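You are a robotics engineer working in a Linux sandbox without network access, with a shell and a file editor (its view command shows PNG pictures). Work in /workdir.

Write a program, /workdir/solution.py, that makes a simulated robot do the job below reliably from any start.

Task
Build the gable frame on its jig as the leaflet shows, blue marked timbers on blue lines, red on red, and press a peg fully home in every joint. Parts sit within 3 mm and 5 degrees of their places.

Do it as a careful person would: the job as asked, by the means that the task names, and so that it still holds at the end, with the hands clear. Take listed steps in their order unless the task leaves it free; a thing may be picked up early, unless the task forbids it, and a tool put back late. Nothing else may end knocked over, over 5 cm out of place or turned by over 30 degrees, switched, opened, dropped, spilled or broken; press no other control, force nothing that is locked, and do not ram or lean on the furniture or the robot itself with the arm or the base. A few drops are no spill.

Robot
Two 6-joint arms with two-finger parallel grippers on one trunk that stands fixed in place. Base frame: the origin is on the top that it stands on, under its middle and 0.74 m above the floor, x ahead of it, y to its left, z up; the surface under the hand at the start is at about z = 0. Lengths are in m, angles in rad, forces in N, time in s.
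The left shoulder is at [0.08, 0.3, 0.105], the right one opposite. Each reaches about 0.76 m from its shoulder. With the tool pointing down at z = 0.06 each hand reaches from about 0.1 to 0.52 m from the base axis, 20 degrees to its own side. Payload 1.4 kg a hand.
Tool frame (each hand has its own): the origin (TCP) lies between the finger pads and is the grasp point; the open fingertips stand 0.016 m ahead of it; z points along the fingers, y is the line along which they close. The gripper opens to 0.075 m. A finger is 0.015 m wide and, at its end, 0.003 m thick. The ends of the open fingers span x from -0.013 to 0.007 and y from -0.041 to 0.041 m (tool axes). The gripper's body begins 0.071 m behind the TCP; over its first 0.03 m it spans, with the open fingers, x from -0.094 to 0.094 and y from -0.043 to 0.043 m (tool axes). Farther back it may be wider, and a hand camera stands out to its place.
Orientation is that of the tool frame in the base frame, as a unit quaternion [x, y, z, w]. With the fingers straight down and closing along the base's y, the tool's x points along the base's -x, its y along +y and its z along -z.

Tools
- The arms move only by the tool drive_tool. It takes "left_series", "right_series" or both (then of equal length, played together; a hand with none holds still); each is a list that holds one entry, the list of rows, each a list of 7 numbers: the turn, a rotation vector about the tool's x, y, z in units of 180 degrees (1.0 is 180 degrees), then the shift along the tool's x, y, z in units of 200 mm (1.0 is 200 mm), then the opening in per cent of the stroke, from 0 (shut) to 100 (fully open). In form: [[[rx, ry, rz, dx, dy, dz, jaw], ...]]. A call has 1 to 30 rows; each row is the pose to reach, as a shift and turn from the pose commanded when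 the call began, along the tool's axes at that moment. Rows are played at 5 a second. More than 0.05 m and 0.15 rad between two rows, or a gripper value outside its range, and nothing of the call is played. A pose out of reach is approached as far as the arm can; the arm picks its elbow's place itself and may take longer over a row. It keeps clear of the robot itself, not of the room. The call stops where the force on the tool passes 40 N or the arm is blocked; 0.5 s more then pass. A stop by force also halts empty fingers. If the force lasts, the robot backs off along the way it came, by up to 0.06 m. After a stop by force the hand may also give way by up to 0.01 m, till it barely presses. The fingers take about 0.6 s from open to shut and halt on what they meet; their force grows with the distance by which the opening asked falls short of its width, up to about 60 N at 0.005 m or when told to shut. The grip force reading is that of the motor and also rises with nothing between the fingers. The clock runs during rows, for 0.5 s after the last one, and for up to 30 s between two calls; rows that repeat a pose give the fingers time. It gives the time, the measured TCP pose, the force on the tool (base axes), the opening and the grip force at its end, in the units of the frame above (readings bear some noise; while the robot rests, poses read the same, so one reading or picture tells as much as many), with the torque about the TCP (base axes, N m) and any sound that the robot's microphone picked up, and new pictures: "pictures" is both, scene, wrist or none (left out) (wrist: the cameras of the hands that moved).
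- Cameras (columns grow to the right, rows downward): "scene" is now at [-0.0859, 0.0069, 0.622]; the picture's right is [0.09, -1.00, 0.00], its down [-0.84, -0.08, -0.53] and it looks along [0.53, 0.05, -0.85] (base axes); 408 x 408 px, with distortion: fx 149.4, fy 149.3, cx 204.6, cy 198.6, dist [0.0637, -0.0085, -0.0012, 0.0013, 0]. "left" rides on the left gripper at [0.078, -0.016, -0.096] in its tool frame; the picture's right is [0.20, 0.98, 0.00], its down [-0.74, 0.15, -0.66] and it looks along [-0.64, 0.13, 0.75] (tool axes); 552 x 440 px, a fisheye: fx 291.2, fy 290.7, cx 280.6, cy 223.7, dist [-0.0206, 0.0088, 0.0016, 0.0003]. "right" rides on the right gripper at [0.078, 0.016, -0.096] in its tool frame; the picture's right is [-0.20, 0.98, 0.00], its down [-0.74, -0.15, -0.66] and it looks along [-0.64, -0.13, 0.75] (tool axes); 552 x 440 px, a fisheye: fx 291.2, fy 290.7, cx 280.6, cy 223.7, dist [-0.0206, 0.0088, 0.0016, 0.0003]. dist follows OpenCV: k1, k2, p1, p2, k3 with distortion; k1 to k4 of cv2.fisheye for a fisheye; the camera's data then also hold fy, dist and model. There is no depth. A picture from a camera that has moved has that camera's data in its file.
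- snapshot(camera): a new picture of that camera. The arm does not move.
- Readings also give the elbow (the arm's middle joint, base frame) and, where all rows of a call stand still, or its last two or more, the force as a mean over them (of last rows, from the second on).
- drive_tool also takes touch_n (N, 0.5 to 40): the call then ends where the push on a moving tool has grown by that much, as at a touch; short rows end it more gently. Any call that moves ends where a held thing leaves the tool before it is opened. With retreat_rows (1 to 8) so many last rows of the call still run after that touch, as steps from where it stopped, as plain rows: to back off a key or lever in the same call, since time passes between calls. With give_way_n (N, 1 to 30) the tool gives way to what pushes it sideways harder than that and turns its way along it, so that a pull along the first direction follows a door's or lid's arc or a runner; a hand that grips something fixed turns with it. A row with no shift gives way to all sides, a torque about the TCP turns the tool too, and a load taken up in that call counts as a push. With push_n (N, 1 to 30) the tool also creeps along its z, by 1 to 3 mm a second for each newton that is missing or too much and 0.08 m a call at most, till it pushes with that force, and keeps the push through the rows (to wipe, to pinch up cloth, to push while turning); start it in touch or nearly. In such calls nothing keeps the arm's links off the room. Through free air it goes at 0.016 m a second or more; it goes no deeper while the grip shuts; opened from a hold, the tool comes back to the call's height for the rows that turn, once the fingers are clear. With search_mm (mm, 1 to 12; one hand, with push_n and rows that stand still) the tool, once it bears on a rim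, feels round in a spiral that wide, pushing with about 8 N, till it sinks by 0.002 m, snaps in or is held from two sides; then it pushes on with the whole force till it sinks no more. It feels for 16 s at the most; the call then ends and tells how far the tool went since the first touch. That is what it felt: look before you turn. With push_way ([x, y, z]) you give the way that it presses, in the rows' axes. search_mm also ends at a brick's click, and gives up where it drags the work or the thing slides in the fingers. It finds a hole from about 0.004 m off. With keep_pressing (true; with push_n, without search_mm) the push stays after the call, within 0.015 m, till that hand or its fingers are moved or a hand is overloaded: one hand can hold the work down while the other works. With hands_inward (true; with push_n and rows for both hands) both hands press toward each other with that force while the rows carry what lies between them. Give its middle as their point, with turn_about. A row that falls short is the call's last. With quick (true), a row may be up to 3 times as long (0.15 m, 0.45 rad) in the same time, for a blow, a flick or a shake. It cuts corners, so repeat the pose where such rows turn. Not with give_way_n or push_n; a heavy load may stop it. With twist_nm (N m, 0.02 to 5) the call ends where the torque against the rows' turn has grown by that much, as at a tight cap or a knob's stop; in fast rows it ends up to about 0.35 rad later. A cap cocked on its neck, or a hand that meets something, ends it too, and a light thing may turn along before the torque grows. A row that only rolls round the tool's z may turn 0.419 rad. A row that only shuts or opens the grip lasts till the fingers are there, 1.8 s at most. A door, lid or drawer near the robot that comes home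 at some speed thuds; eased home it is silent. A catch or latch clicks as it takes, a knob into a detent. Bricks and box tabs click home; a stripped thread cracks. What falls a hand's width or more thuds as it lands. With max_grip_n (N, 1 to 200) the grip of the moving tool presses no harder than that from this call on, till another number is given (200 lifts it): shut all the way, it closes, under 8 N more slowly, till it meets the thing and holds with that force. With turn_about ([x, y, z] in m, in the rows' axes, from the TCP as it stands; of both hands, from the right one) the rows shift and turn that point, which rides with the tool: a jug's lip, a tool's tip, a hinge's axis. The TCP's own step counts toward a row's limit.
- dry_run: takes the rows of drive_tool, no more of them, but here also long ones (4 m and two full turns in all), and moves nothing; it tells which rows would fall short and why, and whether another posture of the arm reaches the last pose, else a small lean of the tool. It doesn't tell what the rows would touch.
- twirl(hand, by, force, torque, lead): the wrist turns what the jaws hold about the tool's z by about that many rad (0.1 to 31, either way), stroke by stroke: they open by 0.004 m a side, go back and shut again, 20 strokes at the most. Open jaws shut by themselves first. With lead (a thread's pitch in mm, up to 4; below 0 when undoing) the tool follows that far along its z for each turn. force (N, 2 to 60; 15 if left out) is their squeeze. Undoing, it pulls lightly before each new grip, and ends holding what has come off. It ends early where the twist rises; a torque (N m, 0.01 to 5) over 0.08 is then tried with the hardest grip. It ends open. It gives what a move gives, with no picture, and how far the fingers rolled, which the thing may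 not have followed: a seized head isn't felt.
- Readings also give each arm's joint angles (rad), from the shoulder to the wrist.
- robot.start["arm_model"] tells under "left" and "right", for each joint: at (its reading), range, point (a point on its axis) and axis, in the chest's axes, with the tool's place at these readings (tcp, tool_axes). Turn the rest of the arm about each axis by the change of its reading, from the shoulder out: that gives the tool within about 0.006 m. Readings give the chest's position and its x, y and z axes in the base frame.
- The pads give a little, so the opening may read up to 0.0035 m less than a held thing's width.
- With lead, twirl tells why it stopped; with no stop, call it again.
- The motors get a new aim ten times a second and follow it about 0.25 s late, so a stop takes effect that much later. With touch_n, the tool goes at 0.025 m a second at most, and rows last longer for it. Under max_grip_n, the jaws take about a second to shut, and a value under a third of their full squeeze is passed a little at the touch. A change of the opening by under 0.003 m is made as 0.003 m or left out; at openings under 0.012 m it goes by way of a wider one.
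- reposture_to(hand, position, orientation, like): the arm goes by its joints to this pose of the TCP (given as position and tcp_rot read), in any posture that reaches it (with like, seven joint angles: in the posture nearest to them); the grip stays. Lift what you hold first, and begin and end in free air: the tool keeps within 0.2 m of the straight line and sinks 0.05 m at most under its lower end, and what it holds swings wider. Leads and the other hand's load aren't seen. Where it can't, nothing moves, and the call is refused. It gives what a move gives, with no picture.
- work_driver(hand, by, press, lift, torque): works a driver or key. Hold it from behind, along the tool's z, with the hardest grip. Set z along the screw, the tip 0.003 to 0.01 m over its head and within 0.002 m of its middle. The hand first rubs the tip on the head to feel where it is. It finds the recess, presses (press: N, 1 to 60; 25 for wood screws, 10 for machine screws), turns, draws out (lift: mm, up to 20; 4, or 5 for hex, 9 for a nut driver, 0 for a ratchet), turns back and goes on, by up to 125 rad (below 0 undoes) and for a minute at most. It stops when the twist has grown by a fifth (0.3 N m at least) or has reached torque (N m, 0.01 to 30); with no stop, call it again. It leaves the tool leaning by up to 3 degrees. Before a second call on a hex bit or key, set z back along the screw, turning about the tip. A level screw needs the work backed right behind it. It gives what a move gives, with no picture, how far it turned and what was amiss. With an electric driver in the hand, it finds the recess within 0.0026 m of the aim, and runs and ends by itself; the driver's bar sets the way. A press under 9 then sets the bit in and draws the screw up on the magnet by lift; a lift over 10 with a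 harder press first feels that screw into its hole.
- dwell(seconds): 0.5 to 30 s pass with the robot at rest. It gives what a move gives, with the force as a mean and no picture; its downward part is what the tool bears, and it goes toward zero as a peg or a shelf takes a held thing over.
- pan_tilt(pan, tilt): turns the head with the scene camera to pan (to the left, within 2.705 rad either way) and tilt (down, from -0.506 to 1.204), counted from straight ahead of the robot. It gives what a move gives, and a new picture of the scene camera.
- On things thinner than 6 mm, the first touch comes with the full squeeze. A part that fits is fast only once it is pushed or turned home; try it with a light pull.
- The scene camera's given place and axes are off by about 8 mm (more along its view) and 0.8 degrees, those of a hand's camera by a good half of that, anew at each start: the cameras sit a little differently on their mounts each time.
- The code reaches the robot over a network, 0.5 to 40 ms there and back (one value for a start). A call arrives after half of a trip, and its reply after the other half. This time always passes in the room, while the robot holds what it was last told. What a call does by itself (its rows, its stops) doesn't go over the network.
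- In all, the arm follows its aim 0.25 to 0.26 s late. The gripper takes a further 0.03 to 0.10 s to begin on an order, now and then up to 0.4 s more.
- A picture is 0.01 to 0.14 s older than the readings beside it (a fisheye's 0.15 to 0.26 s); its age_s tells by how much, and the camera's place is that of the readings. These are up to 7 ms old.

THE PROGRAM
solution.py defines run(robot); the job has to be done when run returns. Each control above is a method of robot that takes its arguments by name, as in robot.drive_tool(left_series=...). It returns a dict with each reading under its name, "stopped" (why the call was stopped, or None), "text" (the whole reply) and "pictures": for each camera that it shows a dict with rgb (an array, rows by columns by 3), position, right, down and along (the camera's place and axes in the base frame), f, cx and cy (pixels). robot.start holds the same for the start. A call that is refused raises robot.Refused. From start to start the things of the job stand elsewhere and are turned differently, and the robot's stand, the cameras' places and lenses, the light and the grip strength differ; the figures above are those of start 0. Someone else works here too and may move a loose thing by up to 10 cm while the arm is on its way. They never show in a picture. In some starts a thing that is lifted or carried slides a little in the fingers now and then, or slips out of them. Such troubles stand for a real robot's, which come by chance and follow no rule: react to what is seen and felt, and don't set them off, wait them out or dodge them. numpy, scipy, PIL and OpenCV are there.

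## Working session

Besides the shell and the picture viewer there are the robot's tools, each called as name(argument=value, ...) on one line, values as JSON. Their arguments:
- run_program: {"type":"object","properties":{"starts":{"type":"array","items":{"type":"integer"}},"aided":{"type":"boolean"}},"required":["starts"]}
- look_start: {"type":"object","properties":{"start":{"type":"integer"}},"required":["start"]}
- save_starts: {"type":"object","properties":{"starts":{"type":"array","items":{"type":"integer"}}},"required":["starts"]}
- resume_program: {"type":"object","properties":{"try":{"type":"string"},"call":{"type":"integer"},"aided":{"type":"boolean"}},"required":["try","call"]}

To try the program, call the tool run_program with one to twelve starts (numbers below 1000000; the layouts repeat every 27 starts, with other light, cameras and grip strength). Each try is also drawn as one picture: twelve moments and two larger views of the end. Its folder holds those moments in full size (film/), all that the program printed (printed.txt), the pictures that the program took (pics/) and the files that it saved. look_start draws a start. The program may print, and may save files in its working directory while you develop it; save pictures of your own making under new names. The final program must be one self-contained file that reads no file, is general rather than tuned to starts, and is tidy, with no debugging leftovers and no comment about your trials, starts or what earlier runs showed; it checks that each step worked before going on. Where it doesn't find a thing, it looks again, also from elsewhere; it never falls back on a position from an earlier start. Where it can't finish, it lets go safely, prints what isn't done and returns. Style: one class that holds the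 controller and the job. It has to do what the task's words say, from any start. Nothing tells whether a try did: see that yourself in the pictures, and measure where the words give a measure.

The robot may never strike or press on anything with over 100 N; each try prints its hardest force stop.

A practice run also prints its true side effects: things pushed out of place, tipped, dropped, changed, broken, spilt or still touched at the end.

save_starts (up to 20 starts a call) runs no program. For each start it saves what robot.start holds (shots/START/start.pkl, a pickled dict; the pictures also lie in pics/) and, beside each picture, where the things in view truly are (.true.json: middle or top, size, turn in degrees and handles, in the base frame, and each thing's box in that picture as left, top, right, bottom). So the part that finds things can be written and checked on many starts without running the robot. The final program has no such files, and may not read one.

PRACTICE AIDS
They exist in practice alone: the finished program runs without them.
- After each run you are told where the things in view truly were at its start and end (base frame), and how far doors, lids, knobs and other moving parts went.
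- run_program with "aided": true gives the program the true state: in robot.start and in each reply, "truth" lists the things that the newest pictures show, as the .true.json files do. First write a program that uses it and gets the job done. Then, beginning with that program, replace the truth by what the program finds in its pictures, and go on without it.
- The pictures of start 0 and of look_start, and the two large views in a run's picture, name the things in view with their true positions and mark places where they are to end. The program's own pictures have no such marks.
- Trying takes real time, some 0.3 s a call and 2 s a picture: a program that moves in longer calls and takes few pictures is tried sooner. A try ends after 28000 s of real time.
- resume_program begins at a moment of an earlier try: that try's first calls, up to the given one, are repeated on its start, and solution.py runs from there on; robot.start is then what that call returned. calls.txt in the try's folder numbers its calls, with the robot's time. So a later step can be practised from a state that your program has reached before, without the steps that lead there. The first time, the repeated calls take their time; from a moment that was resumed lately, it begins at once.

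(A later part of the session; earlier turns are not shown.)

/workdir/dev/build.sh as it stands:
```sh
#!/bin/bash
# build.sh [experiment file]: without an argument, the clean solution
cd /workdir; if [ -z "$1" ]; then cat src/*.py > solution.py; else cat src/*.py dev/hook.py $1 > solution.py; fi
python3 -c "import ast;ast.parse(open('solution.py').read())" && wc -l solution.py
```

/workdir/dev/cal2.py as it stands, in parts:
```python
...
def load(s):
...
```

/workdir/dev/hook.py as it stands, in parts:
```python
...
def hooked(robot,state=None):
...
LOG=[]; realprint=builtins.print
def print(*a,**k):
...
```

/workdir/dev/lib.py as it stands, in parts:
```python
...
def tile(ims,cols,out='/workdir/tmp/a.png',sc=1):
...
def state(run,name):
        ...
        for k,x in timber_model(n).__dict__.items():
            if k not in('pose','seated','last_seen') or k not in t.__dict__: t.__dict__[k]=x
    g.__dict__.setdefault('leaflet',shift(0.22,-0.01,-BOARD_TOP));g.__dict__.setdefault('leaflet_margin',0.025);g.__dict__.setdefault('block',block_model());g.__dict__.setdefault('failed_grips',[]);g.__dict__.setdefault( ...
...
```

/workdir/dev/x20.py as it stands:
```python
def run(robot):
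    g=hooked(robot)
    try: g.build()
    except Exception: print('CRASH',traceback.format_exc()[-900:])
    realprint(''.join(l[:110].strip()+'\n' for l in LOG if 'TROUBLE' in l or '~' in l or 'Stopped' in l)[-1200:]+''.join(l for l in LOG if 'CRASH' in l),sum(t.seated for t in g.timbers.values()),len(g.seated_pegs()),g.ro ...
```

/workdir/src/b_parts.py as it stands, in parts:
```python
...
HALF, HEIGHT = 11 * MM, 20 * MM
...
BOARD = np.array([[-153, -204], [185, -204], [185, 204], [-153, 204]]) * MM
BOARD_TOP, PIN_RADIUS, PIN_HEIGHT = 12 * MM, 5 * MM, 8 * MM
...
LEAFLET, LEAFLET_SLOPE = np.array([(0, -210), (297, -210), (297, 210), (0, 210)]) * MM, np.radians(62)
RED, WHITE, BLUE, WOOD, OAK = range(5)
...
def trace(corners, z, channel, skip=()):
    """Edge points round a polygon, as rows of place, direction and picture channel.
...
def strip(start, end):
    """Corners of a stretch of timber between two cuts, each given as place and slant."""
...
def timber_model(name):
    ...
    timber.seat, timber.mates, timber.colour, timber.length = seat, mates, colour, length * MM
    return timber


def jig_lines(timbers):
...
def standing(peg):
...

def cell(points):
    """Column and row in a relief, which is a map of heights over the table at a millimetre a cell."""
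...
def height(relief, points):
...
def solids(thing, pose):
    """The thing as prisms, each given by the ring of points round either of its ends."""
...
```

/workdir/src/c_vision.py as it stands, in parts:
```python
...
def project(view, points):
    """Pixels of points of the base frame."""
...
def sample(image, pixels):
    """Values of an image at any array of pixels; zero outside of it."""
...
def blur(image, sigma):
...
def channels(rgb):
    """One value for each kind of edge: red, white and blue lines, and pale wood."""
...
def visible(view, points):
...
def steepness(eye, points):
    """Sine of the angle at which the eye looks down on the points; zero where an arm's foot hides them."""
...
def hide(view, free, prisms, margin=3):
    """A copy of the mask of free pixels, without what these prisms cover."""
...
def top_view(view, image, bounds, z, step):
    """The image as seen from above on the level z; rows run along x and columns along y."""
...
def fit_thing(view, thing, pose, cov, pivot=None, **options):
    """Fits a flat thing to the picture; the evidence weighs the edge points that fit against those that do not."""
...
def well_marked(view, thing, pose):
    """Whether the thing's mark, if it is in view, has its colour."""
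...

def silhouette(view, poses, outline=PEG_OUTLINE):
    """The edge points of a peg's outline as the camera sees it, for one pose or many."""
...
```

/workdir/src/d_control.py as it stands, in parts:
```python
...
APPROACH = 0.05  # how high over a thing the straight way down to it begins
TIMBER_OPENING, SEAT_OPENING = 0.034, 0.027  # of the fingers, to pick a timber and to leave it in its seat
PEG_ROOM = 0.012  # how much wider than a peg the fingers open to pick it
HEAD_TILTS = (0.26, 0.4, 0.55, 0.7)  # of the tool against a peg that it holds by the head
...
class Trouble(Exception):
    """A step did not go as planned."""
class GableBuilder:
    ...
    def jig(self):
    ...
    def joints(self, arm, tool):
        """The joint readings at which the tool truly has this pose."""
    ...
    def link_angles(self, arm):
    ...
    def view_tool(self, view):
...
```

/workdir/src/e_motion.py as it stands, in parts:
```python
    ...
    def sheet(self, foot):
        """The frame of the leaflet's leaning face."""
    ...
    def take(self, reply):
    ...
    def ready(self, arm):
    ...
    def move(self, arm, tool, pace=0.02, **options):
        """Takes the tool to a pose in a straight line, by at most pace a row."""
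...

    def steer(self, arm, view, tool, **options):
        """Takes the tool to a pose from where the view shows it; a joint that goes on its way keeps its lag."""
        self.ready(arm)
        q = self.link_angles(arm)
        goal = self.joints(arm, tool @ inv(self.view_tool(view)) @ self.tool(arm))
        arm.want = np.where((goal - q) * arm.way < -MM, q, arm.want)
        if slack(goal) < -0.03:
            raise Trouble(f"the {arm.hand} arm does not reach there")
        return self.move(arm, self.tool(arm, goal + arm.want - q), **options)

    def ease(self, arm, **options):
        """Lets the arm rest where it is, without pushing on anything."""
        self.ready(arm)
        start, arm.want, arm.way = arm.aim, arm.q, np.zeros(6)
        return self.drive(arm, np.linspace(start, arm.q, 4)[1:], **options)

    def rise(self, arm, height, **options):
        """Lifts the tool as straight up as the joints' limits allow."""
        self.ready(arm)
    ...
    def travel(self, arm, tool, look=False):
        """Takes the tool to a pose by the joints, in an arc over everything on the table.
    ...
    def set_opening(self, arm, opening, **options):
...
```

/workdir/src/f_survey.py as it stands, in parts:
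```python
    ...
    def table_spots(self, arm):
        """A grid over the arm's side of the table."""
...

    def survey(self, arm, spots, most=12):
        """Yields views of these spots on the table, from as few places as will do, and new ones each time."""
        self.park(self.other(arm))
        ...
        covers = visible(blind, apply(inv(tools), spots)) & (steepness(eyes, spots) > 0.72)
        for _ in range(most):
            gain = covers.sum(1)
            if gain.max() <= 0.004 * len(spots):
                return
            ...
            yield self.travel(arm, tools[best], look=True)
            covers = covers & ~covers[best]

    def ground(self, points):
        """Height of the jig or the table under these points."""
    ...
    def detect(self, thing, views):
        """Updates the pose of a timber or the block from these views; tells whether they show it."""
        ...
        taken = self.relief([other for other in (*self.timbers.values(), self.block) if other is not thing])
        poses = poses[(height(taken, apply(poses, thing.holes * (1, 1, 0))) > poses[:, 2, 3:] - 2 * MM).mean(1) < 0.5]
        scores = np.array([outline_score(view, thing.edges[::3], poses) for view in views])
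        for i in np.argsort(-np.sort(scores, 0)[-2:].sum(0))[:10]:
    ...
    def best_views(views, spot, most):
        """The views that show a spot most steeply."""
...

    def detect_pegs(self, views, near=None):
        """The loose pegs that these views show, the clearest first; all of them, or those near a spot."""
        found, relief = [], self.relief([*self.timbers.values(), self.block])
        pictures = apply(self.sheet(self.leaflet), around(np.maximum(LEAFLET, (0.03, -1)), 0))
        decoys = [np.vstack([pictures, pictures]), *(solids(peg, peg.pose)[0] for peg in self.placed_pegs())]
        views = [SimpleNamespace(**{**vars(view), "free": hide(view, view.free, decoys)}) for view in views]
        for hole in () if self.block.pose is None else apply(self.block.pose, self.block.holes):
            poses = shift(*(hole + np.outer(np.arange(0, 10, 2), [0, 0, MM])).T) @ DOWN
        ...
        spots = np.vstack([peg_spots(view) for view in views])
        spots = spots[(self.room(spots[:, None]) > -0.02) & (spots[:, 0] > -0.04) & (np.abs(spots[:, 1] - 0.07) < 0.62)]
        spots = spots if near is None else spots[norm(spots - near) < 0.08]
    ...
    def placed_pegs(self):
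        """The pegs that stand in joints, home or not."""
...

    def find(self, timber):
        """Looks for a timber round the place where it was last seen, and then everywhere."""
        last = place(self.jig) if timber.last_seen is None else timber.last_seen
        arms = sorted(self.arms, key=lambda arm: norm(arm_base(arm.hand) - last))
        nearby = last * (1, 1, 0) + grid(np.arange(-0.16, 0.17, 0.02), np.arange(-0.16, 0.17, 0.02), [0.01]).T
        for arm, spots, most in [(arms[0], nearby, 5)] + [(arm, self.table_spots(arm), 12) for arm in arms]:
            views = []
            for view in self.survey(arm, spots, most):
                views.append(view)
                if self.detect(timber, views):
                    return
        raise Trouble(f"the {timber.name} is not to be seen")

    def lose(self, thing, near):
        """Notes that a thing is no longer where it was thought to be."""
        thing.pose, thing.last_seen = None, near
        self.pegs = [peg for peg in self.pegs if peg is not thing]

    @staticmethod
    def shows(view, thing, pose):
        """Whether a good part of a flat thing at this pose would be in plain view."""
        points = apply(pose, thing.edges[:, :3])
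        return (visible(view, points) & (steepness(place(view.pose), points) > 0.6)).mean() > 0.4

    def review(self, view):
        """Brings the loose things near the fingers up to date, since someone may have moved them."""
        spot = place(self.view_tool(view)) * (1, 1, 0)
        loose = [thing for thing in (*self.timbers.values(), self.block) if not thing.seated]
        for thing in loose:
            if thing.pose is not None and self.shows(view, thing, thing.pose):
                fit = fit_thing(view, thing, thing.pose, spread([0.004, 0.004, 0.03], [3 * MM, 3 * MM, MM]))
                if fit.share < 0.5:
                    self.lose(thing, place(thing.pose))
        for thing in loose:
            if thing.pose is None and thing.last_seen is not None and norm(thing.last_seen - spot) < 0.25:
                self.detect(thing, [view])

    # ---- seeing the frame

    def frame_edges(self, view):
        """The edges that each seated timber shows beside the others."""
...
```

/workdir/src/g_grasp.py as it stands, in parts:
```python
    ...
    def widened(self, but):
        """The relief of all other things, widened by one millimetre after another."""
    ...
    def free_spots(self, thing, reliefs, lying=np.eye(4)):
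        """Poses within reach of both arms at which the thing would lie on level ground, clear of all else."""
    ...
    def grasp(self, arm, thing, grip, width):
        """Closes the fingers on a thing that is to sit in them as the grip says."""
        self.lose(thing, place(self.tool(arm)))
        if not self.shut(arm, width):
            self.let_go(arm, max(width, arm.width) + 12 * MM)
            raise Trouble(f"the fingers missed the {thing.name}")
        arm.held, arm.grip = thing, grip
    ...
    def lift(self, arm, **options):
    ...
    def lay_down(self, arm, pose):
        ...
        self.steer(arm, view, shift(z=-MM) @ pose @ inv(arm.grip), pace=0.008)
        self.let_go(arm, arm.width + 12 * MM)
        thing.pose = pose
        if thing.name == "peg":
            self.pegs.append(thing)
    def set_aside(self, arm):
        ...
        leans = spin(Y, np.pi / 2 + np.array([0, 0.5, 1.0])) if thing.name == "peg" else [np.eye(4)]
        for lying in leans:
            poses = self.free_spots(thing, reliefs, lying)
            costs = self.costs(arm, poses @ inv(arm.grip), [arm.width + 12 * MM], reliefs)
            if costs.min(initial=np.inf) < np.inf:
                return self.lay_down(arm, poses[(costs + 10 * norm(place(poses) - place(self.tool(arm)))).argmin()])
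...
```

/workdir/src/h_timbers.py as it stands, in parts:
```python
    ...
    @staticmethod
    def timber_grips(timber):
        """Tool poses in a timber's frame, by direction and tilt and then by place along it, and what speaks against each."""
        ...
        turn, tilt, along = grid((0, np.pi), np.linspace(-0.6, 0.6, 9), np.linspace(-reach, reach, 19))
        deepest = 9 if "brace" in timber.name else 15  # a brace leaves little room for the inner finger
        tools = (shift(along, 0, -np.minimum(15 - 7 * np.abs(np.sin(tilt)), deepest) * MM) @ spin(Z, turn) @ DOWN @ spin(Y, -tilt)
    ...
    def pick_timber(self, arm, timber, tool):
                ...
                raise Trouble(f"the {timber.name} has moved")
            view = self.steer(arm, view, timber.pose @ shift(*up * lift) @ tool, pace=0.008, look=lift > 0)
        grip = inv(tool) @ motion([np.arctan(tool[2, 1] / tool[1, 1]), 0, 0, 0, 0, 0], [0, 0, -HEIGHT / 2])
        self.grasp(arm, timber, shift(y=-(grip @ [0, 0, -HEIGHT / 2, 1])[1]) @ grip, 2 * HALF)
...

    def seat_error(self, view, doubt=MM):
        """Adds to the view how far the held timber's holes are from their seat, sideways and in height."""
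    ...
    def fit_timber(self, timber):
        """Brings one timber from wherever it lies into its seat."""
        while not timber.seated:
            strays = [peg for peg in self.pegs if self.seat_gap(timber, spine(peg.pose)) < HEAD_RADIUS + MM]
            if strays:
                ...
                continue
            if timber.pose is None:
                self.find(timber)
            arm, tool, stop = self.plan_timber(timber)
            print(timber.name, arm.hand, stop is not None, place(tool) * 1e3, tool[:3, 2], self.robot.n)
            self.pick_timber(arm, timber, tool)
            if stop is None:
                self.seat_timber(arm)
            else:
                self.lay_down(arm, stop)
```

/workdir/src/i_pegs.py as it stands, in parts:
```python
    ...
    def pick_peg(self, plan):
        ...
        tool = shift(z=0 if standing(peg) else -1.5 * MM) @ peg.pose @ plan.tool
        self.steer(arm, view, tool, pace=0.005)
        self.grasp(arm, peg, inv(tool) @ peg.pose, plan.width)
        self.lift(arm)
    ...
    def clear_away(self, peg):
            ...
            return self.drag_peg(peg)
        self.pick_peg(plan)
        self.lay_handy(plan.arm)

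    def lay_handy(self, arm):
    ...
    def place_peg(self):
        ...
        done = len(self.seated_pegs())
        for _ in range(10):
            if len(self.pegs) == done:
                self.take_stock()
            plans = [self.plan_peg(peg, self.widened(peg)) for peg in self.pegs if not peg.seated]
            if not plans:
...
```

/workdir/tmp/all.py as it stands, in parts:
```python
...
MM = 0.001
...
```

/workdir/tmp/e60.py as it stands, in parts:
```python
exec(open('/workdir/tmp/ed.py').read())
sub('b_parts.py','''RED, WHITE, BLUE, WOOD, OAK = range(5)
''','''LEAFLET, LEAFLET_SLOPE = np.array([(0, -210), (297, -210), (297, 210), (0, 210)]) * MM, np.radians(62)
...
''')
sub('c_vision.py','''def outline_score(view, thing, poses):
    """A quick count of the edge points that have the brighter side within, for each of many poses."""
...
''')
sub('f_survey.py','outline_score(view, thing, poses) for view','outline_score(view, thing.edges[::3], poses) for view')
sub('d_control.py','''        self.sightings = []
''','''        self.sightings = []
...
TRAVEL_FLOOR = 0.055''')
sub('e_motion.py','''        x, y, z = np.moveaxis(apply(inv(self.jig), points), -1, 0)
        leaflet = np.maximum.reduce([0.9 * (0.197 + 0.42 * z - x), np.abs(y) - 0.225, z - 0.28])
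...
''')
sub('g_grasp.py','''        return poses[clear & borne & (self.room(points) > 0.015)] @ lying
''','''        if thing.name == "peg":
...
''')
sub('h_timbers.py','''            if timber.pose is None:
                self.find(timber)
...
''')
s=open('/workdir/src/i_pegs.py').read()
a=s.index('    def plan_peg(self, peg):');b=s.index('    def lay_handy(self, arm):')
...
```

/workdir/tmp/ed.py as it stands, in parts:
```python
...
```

```bash
cd /workdir && cat > tmp/e61.py <<'E'
exec(open('/workdir/tmp/ed.py').read())
sub('i_pegs.py','''        self.pick_peg(plan)
        if standing(plan.peg):
''','''        stood = standing(plan.peg)
        self.pick_peg(plan)
        if stood:
''')
sub('e_motion.py','''    def steer(self, arm, view, tool, **options):
        """Takes the tool to a pose from where the view shows it; a joint that goes on its way keeps its lag."""
        self.ready(arm)
        q = self.link_angles(arm)
        goal = self.joints(arm, tool @ inv(self.view_tool(view)) @ self.tool(arm))
''','''    def steer(self, arm, view, tool, **options):
        """Takes the tool to a pose from where the view shows it."""
        return self.correct(arm, tool @ inv(self.view_tool(view)) @ self.tool(arm), **options)

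    def descend(self, arm, view, tool, pace):
        """Steers the tool down to a pose, and once more if the readings show it at another height."""
        goal = tool @ inv(self.view_tool(view)) @ self.tool(arm)
        self.correct(arm, goal, pace=pace)
        print('    descended', ((place(self.tool(arm)) - place(goal)) * 1e3).round(1))
        if abs(self.tool(arm)[2, 3] - goal[2, 3]) > 3 * MM:
            self.correct(arm, goal, pace=pace)
            print('    again', ((place(self.tool(arm)) - place(goal)) * 1e3).round(1))

    def correct(self, arm, tool, **options):
        """Takes the tool to a pose from where the readings put it; a joint that goes on its way keeps its lag."""
        self.ready(arm)
        q, goal = self.link_angles(arm), self.joints(arm, tool)
''')
sub('i_pegs.py','''        self.steer(arm, view, tool, pace=0.005)
        self.grasp(arm, peg, inv(tool) @ peg.pose, plan.width)''','''        self.descend(arm, view, tool, 0.005)
        self.grasp(arm, peg, inv(tool) @ peg.pose, plan.width)''')
sub('h_timbers.py','''            view = self.steer(arm, view, timber.pose @ shift(*up * lift) @ tool, pace=0.008, look=lift > 0)
''','''            if lift:
                view = self.steer(arm, view, timber.pose @ shift(*up * lift) @ tool, pace=0.008, look=True)
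        self.descend(arm, view, timber.pose @ tool, 0.008)
''')
sub('g_grasp.py','''        for lying in leans:
            poses = self.free_spots(thing, reliefs, lying)
            costs = self.costs(arm, poses @ inv(arm.grip), [arm.width + 12 * MM], reliefs)
''','''        for drop, lying in itertools.product((0, 5 * MM, 12 * MM), leans):
            poses = self.free_spots(thing, reliefs, lying)
            costs = self.costs(arm, shift(z=drop) @ poses @ inv(arm.grip), [arm.width + 12 * MM], reliefs)
''')
sub('g_grasp.py','''        self.let_go(arm, arm.width + 12 * MM)

    def recover''','''        self.lose(thing, place(self.tool(arm)))
        self.let_go(arm, arm.width + 12 * MM)

    def recover''')
sub('c_vision.py','''def silhouette(view''','''def pale_map(rgb):
    """How strongly yellow each pixel is, as a logarithm; the timbers are more so than all else."""
    values = channels(blur(rgb.astype(np.float32), 1))
    return np.log(np.maximum(values[WOOD] - values[BLUE], 0) + 30)


def bar_spot(view, length):
    """Score, middle and heading of the clearest pale bar of this length."""
    step, found = 3 * MM, []
    shade, points = top_view(view, pale_map(view.picture["rgb"]), place(view.pose)[:2, None] + (-0.3, 0.3), 0.03, step)
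    shown = visible(view, points) & (steepness(place(view.pose), points) > 0.5) & on_table(points)
    layers = np.float32(np.dstack([shade, shown, points[..., :2]]))
    for turn in np.arange(0, np.pi, 0.05):
        warp = cv2.getRotationMatrix2D((100, 100), -np.degrees(turn), 1)
        shade, shown, x, y = cv2.split(cv2.warpAffine(layers, warp, (200, 200)))
        ridge = np.clip((shade - np.maximum(np.roll(shade, 7, 1), np.roll(shade, -7, 1))) / 0.3, -1, 1)
        score = cv2.blur(ridge * shown, (3, int(length / step)), borderType=cv2.BORDER_CONSTANT)
        best = np.unravel_index(score.argmax(), score.shape)
        found.append((score[best], x[best], y[best], turn))
    return max(found)


def search_bar(views, length, spot, rng):
    """The score and the pose of the pale bar near a spot that best fits the views, whichever way it is rolled."""
    edges = trace(strip((-length / 2, 0), (length / 2, 0)), 0, WOOD)[::2]
    inward, maps = np.cross([0, 0, 1], edges[:, 3:6]), [pale_map(view.picture["rgb"]) for view in views]
    scale = np.array([15 * MM, 15 * MM, 0.05, 8 * MM, 0.1])
    tries = np.r_[spot, 0.025, 0] + scale * rng.normal(size=(4000, 5))
    for _ in range(9):
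        x, y, yaw, z, pitch = tries.T
        poses, score = shift(x, y, z) @ spin(Z, yaw) @ spin(Y, pitch), 0
        for view, shade in zip(views, maps):
            nearer = np.sign(((place(inv(poses) @ view.pose)[:, None] - edges[:, :3]) * inward).sum(-1, keepdims=True))
            outline = edges[:, :3] + nearer * (0, 0, HEIGHT / 2)
            pixels = project(view, np.stack([apply(poses, outline + way * 3 * MM * inward) for way in (1, -1)]))
            inner, outer = sample(shade, pixels)
            score = score + ((np.tanh((inner - outer) / 0.3) - 0.2) * sample(view.free, pixels).all(0)).mean(1)
        order, scale = np.argsort(-score)[:25], 0.65 * scale
        tries = np.vstack([tries[order], np.repeat(tries[order], 20, 0) + scale * rng.normal(size=(500, 5))])
    return score[order[0]] / len(views), poses[order[0]]


def silhouette(view''')
sub('b_parts.py','''def cell(points):''','''def on_table(points):
    return (np.abs(points[..., :2] - (0.36, 0.08)) < (0.4, 0.59)).all(-1)


def cell(points):''')
sub('f_survey.py','''(spots[:, 0] > -0.04) & (np.abs(spots[:, 1] - 0.07) < 0.62)]''','''on_table(spots)]''')
sub('f_survey.py','''    def survey(self, arm, spots, most=12):
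        """Yields views of these spots on the table, from as few places as will do, and new ones each time."""''','''    def survey(self, arm, spots, most=12, passes=1):
        """Yields views that show each spot so many times, from as few places as will do, and new ones each time."""''')
sub('f_survey.py','''        for _ in range(most):
            gain = covers.sum(1)
''','''        wanted = np.full(len(spots), passes)
        for _ in range(most):
            gain = covers @ np.maximum(wanted, 0)
''')
sub('f_survey.py','''            covers = covers & ~covers[best]
''','''            wanted = wanted - covers[best]
            covers &= norm(eyes - eyes[best]) > 0.1 * (passes > 1)
''')
sub('f_survey.py','''        pictures = apply(self.sheet(self.leaflet), around(np.maximum(LEAFLET, (0.03, -1)), 0))
        decoys = [np.vstack([pictures, pictures]), *(solids(peg, peg.pose)[0] for peg in self.placed_pegs())]
        views = [SimpleNamespace(**{**vars(view), "free": hide(view, view.free, decoys)}) for view in views]
''','''        views = self.masked(views, [solids(peg, peg.pose)[0] for peg in self.placed_pegs()])
''')
sub('f_survey.py','''    def detect_pegs(self''','''    def masked(self, views, prisms):
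        """Copies of the views in which these prisms and the leaflet's pictures are hidden."""
        pictures = np.tile(apply(self.sheet(self.leaflet), around(np.maximum(LEAFLET, (0.03, -1)), 0)), (2, 1))
        return [SimpleNamespace(**{**vars(view), "free": hide(view, view.free, [pictures, *prisms])}) for view in views]

    def detect_pegs(self''')
s=open('/workdir/src/f_survey.py').read()
a=s.index('    def find(self, timber):');b=s.index('    def lose(self')
s=s[:a]+'''    def find(self, timber):
        """Looks for a timber where it was last seen, and then everywhere; tells whether it is the right way up."""
        last = place(self.jig) if timber.last_seen is None else timber.last_seen
        arms = sorted(self.arms, key=lambda arm: norm(arm_base(arm.hand) - last))
        nearby = last * (1, 1, 0) + grid(np.arange(-0.16, 0.17, 0.02), np.arange(-0.16, 0.17, 0.02), [0.01]).T
        for arm, spots, most in [(arms[0], nearby, 4)] + [(arm, self.table_spots(arm), 12) for arm in arms]:
            views = []
            for view in self.survey(arm, spots, most):
                views.append(view)
                if self.detect(timber, views):
                    return True
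            score, *spot = max((bar_spot(view, timber.length) for view in self.unexplained(views)), default=[0])
            print('  bar', self.robot.n, score, spot)
            if score > 0.3:
                upright_timber = self.size_up(timber, spot)
                if timber.pose is not None:
                    return upright_timber
        raise Trouble(f"the {timber.name} is not to be seen")

    def unexplained(self, views):
        """Copies of the views in which all known wood is hidden, and the strip of table behind the jig."""
        strip_of_table = apply(self.jig, around(BOARD * (0.07, 1) + (0.2, 0), -BOARD_TOP))
        known = [solids(thing, thing.pose)[0] for thing in (*self.timbers.values(), self.block) if thing.pose is not None]
        return self.masked(views, [np.tile(strip_of_table, (2, 1)), *known])

    def size_up(self, timber, spot):
        """Looks from several sides at a timber that leans or has rolled over; tells whether its top face is up."""
        points = apply(shift(*spot[:2], 0.03) @ spin(Z, spot[2]), around(1.2 * timber.outline, 0))
        arm = min(self.arms, key=lambda arm: norm(arm_base(arm.hand)[:2] - spot[:2]))
        views = list(self.survey(arm, points, 3, passes=3))
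        if not views or self.detect(timber, views):
            return True
        score, middle = search_bar(self.unexplained(views), timber.length, spot, self.rng)
        print('  sized', self.robot.n, score, place(middle), middle[:3, 0])
        if score < 0.15:
            return False
        timber.pose = middle @ shift(z=HEIGHT / 2)
        turn, roll, along = grid((0, np.pi), np.linspace(-0.6, 0.6, 5), (0, -8 * MM, 8 * MM))
        poses, fits = middle @ shift(along) @ spin(Z, turn) @ spin(X, roll) @ shift(z=HEIGHT / 2), []
        for view, pose in itertools.product(views, poses):
            fit = fit_thing(view, timber, pose, spread([0.1, 0.03, 0.03], [5 * MM, 3 * MM, 4 * MM], pose))
            if fit.share > 0.75 and fit.count > 0.25 * len(timber.edges) and well_marked(view, timber, fit.pose):
                fits.append(fit)
        if fits:
            timber.pose = max(fits, key=lambda fit: fit.evidence).pose
        print('  fits', sorted((fit.count, round(fit.share, 2)) for fit in fits)[-4:], place(timber.pose @ shift(z=-0.01)), timber.pose[2, :2])
        return bool(fits)

'''+s[b:]
open('/workdir/src/f_survey.py','w').write(s)
sub('h_timbers.py','''    def timber_grips(timber):''','''    def timber_grips(timber, deepest=15):''')
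sub('h_timbers.py','''        deepest = 9 if "brace" in timber.name else 15  #''','''        deepest = 9 if "brace" in timber.name else deepest  #''')
sub('h_timbers.py','''    def seat_error(self''','''    def turn_over(self, timber):
        """Takes up a timber whose top face is not up, and lays it down flat or, if it lay flat, tipped onto its next face."""
        reliefs, (tools, costs), plans = self.widened(timber), self.timber_grips(timber, 9), []
        pose = timber.pose @ spin(Z, np.pi * (timber.pose[:3, 0] @ timber.rolled_about < 0))
        flat = pose[2, 3] < self.ground(place(pose)) + HEIGHT + 4 * MM
        stops, rows = self.free_spots(timber, reliefs, spin(X, TIPPING * flat)), np.arange(len(tools))
        for arm in self.arms:
            picks = self.costs(arm, pose @ tools, (2 * HALF, TIMBER_OPENING + 6 * MM), reliefs) + costs + costs[:, ::-1]
            grips = tools[rows, picks.argmin(1)]
            total = self.costs(arm, shift(z=3 * MM) @ stops[:, None] @ grips, [SEAT_OPENING], reliefs) + picks.min(1)
            for stop, row in np.argwhere(total == total.min(initial=1000))[:1]:
                plans.append((total[stop, row], arm, grips[row], stops[stop]))
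        if not plans:
            self.lose(timber, place(pose))
            raise Trouble(f"no grip suits the {timber.name}")
        _, arm, tool, stop = min(plans, key=lambda plan: plan[0])
        print('turn over', self.robot.n, _, arm.hand, flat, place(tool), place(stop))
        view = self.reach_for(arm, pose @ tool)
        arm.opening = TIMBER_OPENING + 6 * MM
        self.descend(arm, view, pose @ tool, 0.008)
        self.grasp(arm, timber, inv(tool), 2 * HALF - MM)
        self.lift(arm)
        view = self.travel(arm, shift(z=APPROACH) @ stop @ tool, look=True)
        self.check_hold(arm)
        self.descend(arm, view, shift(z=2 * MM) @ stop @ tool, 0.008)
        self.set_opening(arm, SEAT_OPENING)
        arm.held, timber.last_seen, timber.rolled_about = None, place(stop), stop[:3, 0]
        self.move(arm, self.tool(arm, arm.want) @ shift(z=-0.025), pace=0.005)

    def seat_error(self''')
sub('h_timbers.py','''            if timber.pose is None:
                self.find(timber)
''','''            if timber.pose is None and not self.find(timber):
                self.turn_over(timber)
                continue
''')
sub('h_timbers.py','''        while not timber.seated:
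''','''        for _ in range(10):
''')
sub('h_timbers.py','''            if stop is None:
                self.seat_timber(arm)
            else:
                self.lay_down(arm, stop)
''','''            if stop is None:
                return self.seat_timber(arm)
            self.lay_down(arm, stop)
        raise Trouble(f"the {timber.name} does not get to its seat")
''')
sub('h_timbers.py','''        for _ in range(10):
            strays''','''        for _ in range(10):
            if timber.seated:
                return
            strays''')
sub('h_timbers.py','''                return self.seat_timber(arm)
            self.lay_down(arm, stop)
''','''                self.seat_timber(arm)
            else:
                self.lay_down(arm, stop)
''')
sub('b_parts.py','''    return timber

''','''    timber.rolled_about = np.zeros(3)
    return timber

''')
sub('d_control.py','''PEG_ROOM = ''','''TIPPING = 1.0  # how far a timber is rolled before it is let fall onto its next face
PEG_ROOM = ''')
E
python3 tmp/e61.py
sed -i "s/if k not in('pose','seated','last_seen') or/if k not in('pose','seated','last_seen','rolled_about') or/" dev/hook.py dev/lib.py
cat > dev/x21.py <<'E'
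def run(robot):
    g=hooked(robot,'033_start3/trouble212.pkl'); g.take(robot.start)
    t=g.timbers['blue rafter']
    try:
        g.recover()
        up=g.find(t); print('found',up,place(t.pose@shift(z=-.01)),t.pose[2,:2]); dump(g,'found.pkl')
        for i in range(6):
            g.turn_over(t); dump(g,f'turned{i}.pkl')
            up=g.find(t); print('found',up,place(t.pose@shift(z=-.01)),t.pose[2,:2],[(x['centre'],x['yaw'],x['tilt']) for x in g.reply['truth'] if x['name']=='blue marked rafter'])
            if up and i>0: break
    except Exception: print('CRASH',traceback.format_exc()[-900:])
    realprint(''.join(l[:200].strip()+'\n' for l in LOG if 'saved' not in l)[-3500:])
E
dev/build.sh dev/x21.py
cat > tmp/t57.py <<'E'
exec(open('/workdir/dev/lib.py').read())
def dump(*a): pass
g=state('033_start3','trouble273.pkl');g.robot=SimpleNamespace(n=0);V=views('033_start3',g,None,215,226)+views('033_start3',g,None,275,286);t=g.timbers['blue rafter']
sc,*spot=max(bar_spot(v,t.length) for v in g.unexplained(V));print(sc,spot)
B=g.best_views(V,np.array([.404,-.01,.03]),3);g.survey=lambda *a,**k:B
t0=time.time();print(g.size_up(t,spot),time.time()-t0)
def rf(arm,tool): print(g.joints(arm,tool));raise Trouble
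g.reach_for=rf
for pose in (t.pose,level(g.jig@shift(.08,0)@spin(Z,1.5),.032)):
  t.pose=pose;t0=time.time()
  try: g.turn_over(t)
  except Trouble as e: print(e,time.time()-t0)
E
python3 tmp/t57.py
```

```text
2179 solution.py
0.5847838 [np.float32(0.374753), np.float32(-0.00051079266), np.float64(2.6)]
True 4.481164932250977
turn over 0 6.557809688430238 left True [0.026 0.    0.007] [ 0.313 -0.214  0.02 ]
[-0.582 -0.12   2.435  1.063 -0.135 -0.536]
 0.6706862449645996
turn over 0 3.254267843977762 left True [0.038 0.    0.007] [0.464 0.136 0.032]
[-0.337  0.382  1.743  0.955 -0.118 -1.823]
 0.7595295906066895
```

```bash
cd /workdir && cat > tmp/e62.py <<'E'
exec(open('/workdir/tmp/ed.py').read())
sub('f_survey.py','''        poses = poses[(height(taken, apply(poses, thing.holes * (1, 1, 0))) > poses[:, 2, 3:] - 2 * MM).mean(1) < 0.5]
''','''        core = apply(poses, around(thing.outline * (0.9, 0.5), -thing.height, 24))
        poses = poses[(height(taken, core) < core[..., 2] + 5 * MM).all(1)]
''')
E
python3 tmp/e62.py; python3 tmp/t57.py; dev/build.sh dev/x21.py
```

```text
0.5847838 [np.float32(0.374753), np.float32(-0.00051079266), np.float64(2.6)]
  sized 0 0.3973081 [ 0.397 -0.013  0.03 ] [-0.881  0.456  0.126]
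  fits [(162, 0.99), (163, 0.99), (164, 0.99), (164, 0.99)] [ 0.398 -0.015  0.033] [-0.087 -0.064]
True 3.406329393386841
turn over 0 3.566146707441754 left False [-0.042  0.     0.006] [0.404 0.346 0.02 ]
[-0.747  0.558  1.373  0.963  0.017 -0.262]
 1.0980339050292969
turn over 0 3.254267843977762 left True [0.038 0.    0.007] [0.464 0.136 0.032]
[-0.337  0.382  1.743  0.955 -0.118 -1.823]
 0.5942330360412598
2180 solution.py
```

resume_program(try="033_start3", call=212, aided=true)

```text
start 3: the program ran to its end; ended at 563 s after 45 calls; force stops 0; side effects: none; picture: runs/034_start3/film.png
truly, at the start (base frame, m): tie beam middle [0.345, 0.332, 0.01], turned -4.0 degrees; collar beam middle [0.248, 0.523, 0.01], turned 18.0 degrees; blue marked post middle [0.257, 0.433, 0.01], turned -2.0 degrees; blue marked brace middle [0.201, -0.225, 0.01], turned -4.0 degrees; blue marked rafter middle [0.337, -0.17, 0.01], turned -5.0 degrees; red marked post middle [0.415, -0.225, 0.01], turned 0.0 degrees; red marked brace middle [0.581, 0.41, 0.01], turned 0.0 degrees; red marked rafter middle [0.313, 0.386, 0.01], turned 2.0 degrees; oak peg middle [0.336, -0.397, 0.007], turned 64.0 degrees; oak peg middle [0.522, -0.224, 0.007], turned -114.0 degrees; oak peg middle [0.456, -0.409, 0.007], turned -143.0 degrees; oak peg middle [0.544, -0.174, 0.007], turned -171.0 degrees; oak peg middle [0.405, -0.256, 0.006], turned 30.0 degrees; oak peg middle [0.533, -0.053, 0.006], turned -20.0 degrees; oak peg middle [0.237, -0.426, 0.007], turned -132.0 degrees; oak peg middle [0.449, -0.287, 0.007], turned 134.0 degrees
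truly, at the end (base frame, m): tie beam middle [0.318, 0.081, 0.022], turned -90.0 degrees; collar beam middle [0.248, 0.523, 0.01], turned 18.0 degrees; blue marked post middle [0.256, 0.185, 0.022], turned 1.0 degrees; blue marked brace middle [0.286, 0.153, 0.022], turned -44.0 degrees; blue marked rafter middle [0.488, 0.138, 0.022], turned -91.0 degrees; red marked post middle [0.255, -0.025, 0.022], turned 0.0 degrees; red marked brace middle [0.285, 0.008, 0.022], turned 45.0 degrees; red marked rafter middle [0.313, 0.386, 0.01], turned 2.0 degrees; oak peg middle [0.336, -0.397, 0.007], turned 64.0 degrees; oak peg middle [0.522, -0.224, 0.007], turned -114.0 degrees; oak peg middle [0.456, -0.409, 0.007], turned -143.0 degrees; oak peg middle [0.544, -0.174, 0.007], turned -171.0 degrees; oak peg middle [0.405, -0.256, 0.006], turned 30.0 degrees; oak peg middle [0.536, -0.053, 0.006], turned -10.0 degrees; oak peg middle [0.237, -0.426, 0.007], turned -132.0 degrees; oak peg middle [0.449, -0.287, 0.007], turned 134.0 degrees
bar 11 0.5829447 [np.float32(0.3778246), np.float32(-0.0027799944), np.float64(2.6)]
sized 18 0.34133542 [ 0.396 -0.013  0.033] [-0.885  0.44   0.152]
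fits [(129, 0.89), (133, 0.94), (133, 0.96), (133, 0.96)] [ 0.397 -0.013  0.033] [-0.093 -0.068]
found True [ 0.397 -0.013  0.033] [-0.093 -0.068]
turn over 18 3.569972561544665 left False [-0.042  0.     0.006] [0.404 0.346 0.02 ]
descended [-0.   0.2  1.5]
descended [1.2 0.4 2.2]
found True [0.406 0.345 0.01 ] [-0.002 -0.   ] [([0.411, 0.349, 0.01], 0.0, 0)]
turn over 32 3.2011772830718153 left True [0.036 0.    0.007] [0.464 0.136 0.032]
descended [-2.7  0.6 -1.7]
descended [-1.2 -0.1  1.7]
found True [0.483 0.134 0.022] [0.001 0.   ] [([0.488, 0.138, 0.022], -91.0, 0)]
```

```bash
cd /workdir && ls runs/034_start3/v | tr '\n' ' '; python3 - <<'E'
import pickle,glob
for f in sorted(glob.glob('/workdir/runs/034_start3/v/*.pkl'))[-5:]:
    d=pickle.load(open(f,'rb'));print(d['n'],d['who'][-4:],d['width'],[(t['centre'],t['yaw'],t['tilt'],t['foot_top_z']) for t in d['truth'] if t['name']=='blue marked rafter'])
E
python3 tmp/t24.py 034_start3:turned1:34,39,40,45
```

```text
0005.pkl 0007.pkl 0009.pkl 0011.pkl 0014.pkl 0016.pkl 0018.pkl 0021.pkl 0026.pkl 0032.pkl 0034.pkl 0039.pkl 0045.pkl 26 ['turn_over', 'travel', 'look', 'drive'] 0.0211 [([0.406, 0.348, 0.055], -1.0, 1, [0.044, 0.066])]
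32 ['survey', 'travel', 'look', 'drive'] 0.075 [([0.411, 0.349, 0.01], 0.0, 0, [0.0, 0.02])]
34 ['reach_for', 'travel', 'look', 'drive'] 0.0601 [([0.411, 0.349, 0.01], 0.0, 0, [0.0, 0.02])]
39 ['turn_over', 'travel', 'look', 'drive'] 0.0212 [([0.475, 0.138, 0.07], -91.0, 56, [0.055, 0.085])]
45 ['survey', 'travel', 'look', 'drive'] 0.0749 [([0.488, 0.138, 0.022], -91.0, 0, [0.012, 0.032])]
```

View /workdir/tmp/a.png

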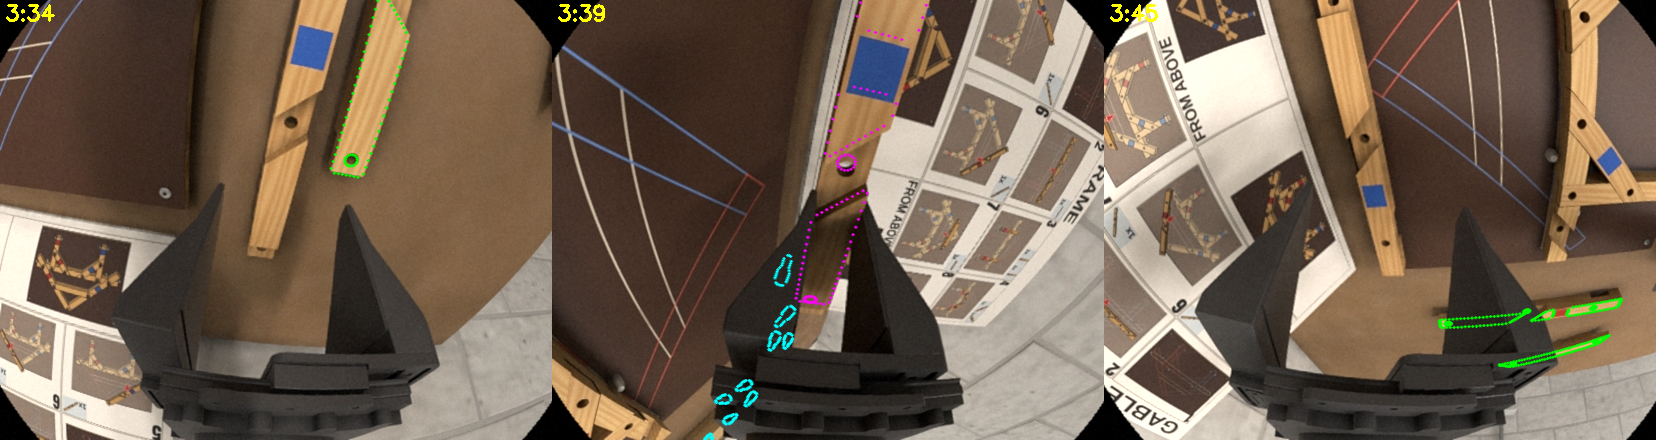

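```bash
cd /workdir && cat > tmp/e63.py <<'E'
exec(open('/workdir/tmp/ed.py').read())
sub('d_control.py','TIPPING = 1.0','TIPPING = 1.12')
sub('h_timbers.py','''        self.descend(arm, view, shift(z=2 * MM) @ stop @ tool, 0.008)
''','''        self.steer(arm, view, shift(z=-4 * MM) @ stop @ tool, pace=0.008)
''')
sub('h_timbers.py','''        self.move(arm, self.tool(arm, arm.want) @ shift(z=-0.025), pace=0.005)''','''        self.move(arm, self.tool(arm, arm.want) @ shift(z=-0.03), pace=0.005)''')
E
python3 tmp/e63.py; dev/build.sh dev/x21.py
```

```text
2180 solution.py
```

resume_program(try="033_start3", call=212, aided=true)

```text
start 3: the program ran to its end; ended at 797 s after 146 calls; force stops 0; side effects: none; picture: runs/035_start3/film.png
truly, at the start (base frame, m): tie beam middle [0.345, 0.332, 0.01], turned -4.0 degrees; collar beam middle [0.248, 0.523, 0.01], turned 18.0 degrees; blue marked post middle [0.257, 0.433, 0.01], turned -2.0 degrees; blue marked brace middle [0.201, -0.225, 0.01], turned -4.0 degrees; blue marked rafter middle [0.337, -0.17, 0.01], turned -5.0 degrees; red marked post middle [0.415, -0.225, 0.01], turned 0.0 degrees; red marked brace middle [0.581, 0.41, 0.01], turned 0.0 degrees; red marked rafter middle [0.313, 0.386, 0.01], turned 2.0 degrees; oak peg middle [0.336, -0.397, 0.007], turned 64.0 degrees; oak peg middle [0.522, -0.224, 0.007], turned -114.0 degrees; oak peg middle [0.456, -0.409, 0.007], turned -143.0 degrees; oak peg middle [0.544, -0.174, 0.007], turned -171.0 degrees; oak peg middle [0.405, -0.256, 0.006], turned 30.0 degrees; oak peg middle [0.533, -0.053, 0.006], turned -20.0 degrees; oak peg middle [0.237, -0.426, 0.007], turned -132.0 degrees; oak peg middle [0.449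, -0.287, 0.007], turned 134.0 degrees
truly, at the end (base frame, m): tie beam middle [0.318, 0.081, 0.022], turned -90.0 degrees; collar beam middle [0.248, 0.523, 0.01], turned 18.0 degrees; blue marked post middle [0.256, 0.185, 0.022], turned 1.0 degrees; blue marked brace middle [0.286, 0.153, 0.022], turned -44.0 degrees; blue marked rafter middle [0.463, 0.346, 0.01], turned 7.0 degrees; red marked post middle [0.255, -0.025, 0.022], turned 0.0 degrees; red marked brace middle [0.285, 0.008, 0.022], turned 45.0 degrees; red marked rafter middle [0.314, 0.381, 0.01], turned 6.0 degrees; oak peg middle [0.336, -0.397, 0.007], turned 64.0 degrees; oak peg middle [0.522, -0.224, 0.007], turned -114.0 degrees; oak peg middle [0.456, -0.409, 0.007], turned -143.0 degrees; oak peg middle [0.544, -0.174, 0.007], turned -171.0 degrees; oak peg middle [0.405, -0.256, 0.006], turned 30.0 degrees; oak peg middle [0.513, -0.065, 0.006], turned 6.0 degrees; oak peg middle [0.237, -0.426, 0.007], turned -132.0 degrees; oak peg middle [0.449, -0.287, 0.007], turned 134.0 degrees
r 11 0.5899067 [np.float32(0.37492275), np.float32(-0.00014234173), np.float64(2.6)]
sized 18 0.3722899 [ 0.394 -0.011  0.03 ] [-0.884  0.454  0.108]
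fits [(156, 0.98), (160, 0.98), (160, 0.98), (165, 0.98)] [ 0.397 -0.013  0.033] [-0.09  -0.078]
found True [ 0.397 -0.013  0.033] [-0.09  -0.078]
turn over 18 3.5584863922003933 left False [-0.042  0.     0.006] [0.404 0.346 0.02 ]
descended [-1.5 -0.2  0.9]
found True [0.406 0.346 0.01 ] [-0.002 -0.   ] [([0.412, 0.351, 0.01], 0.0, 0)]
turn over 32 3.7815538330873193 left True [0.036 0.    0.007] [0.463 0.101 0.031]
descended [-2.6 -0.1 -1.4]
bar 52 0.8203229 [np.float32(0.46805507), np.float32(0.12544897), np.float64(1.6)]
sized 58 0.29023907 [0.467 0.096 0.02 ] [-0.009  1.     0.012]
fits [] [0.467 0.096 0.02 ] [0.012 0.   ]
found False [0.467 0.096 0.02 ] [0.012 0.   ] [([0.472, 0.101, 0.023], -90.0, 90)]
turn over 58 3.4580884093155237 left True [-0.04   0.     0.007] [0.463 0.031 0.031]
descended [-0.4 -0.5 -3. ]
again [-0.8  0.2 -0.7]
bar 79 0.7692549 [np.float32(0.46536002), np.float32(0.04010243), np.float64(1.6)]
sized 85 0.53407234 [0.466 0.031 0.014] [-0.057  0.995  0.08 ]
fits [] [0.466 0.031 0.014] [0.08 0.  ]
found False [0.466 0.031 0.014] [0.08 0.  ] [([0.467, 0.037, 0.022], -90.0, 180)]
turn over 85 3.9885415977480734 left True [-0.042  0.     0.006] [0.463 0.031 0.031]
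descended [-4.3  1.5 -2.7]
bar 106 0.5496524 [np.float32(0.51514673), np.float32(0.028938621), np.float64(1.6)]
sized 113 0.24672592 [0.515 0.031 0.018] [-0.209  0.973  0.093]
fits [] [0.515 0.031 0.018] [0.093 0.   ]
found False [0.515 0.031 0.018] [0.093 0.   ] [([0.52, 0.037, 0.018], -79.0, 165)]
turn over 113 5.174235451353333 left False [-0.052  0.     0.005] [0.464 0.346 0.02 ]
descended [-3.8  1.4 -4.8]
again [-3.6  2.7 -2.1]
bar 134 0.9043956 [np.float32(0.46636847), np.float32(0.3448388), np.float64(0.05)]
sized 140 0.54654413 [0.467 0.348 0.01 ] [ 1.     0.018 -0.007]
fits [] [0.467 0.348 0.01 ] [-0.007  0.   ]
found False [0.467 0.348 0.01 ] [-0.007  0.   ] [([0.472, 0.35, 0.01], 1.0, 180)]
turn over 140 3.140971672158 left True [0.033 0.    0.007] [0.463 0.066 0.031]
descended [-2.4 -0.6 -1.6]
! 146 drive_tool stopped in row 5 (left hand): the held thing left the tool; the commanded pose is now the measured one []
CRASH eback (most recent call last):
  File "solution.py", line 2176, in run
    g.turn_over(t); dump(g,f'turned{i}.pkl')
    ~~~~~~~~~~~^^^
  File "solution.py", line 1676, in turn_over
    view = se
```

```bash
cd /workdir && cat > tmp/e64.py <<'E'
exec(open('/workdir/tmp/ed.py').read())
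sub('h_timbers.py','''        flat = pose[2, 3] < self.ground(place(pose)) + HEIGHT + 4 * MM
''','''        ground = height(reliefs[0], apply(pose, around(timber.outline * (0.9, 0.5), 0, 24)))
        flat = np.ptp(ground) < MM
        if flat:
            pose = level(pose, ground.max() + HEIGHT + MM)
''')
E
python3 tmp/e64.py; dev/build.sh dev/x20.py
```

```text
2176 solution.py
```

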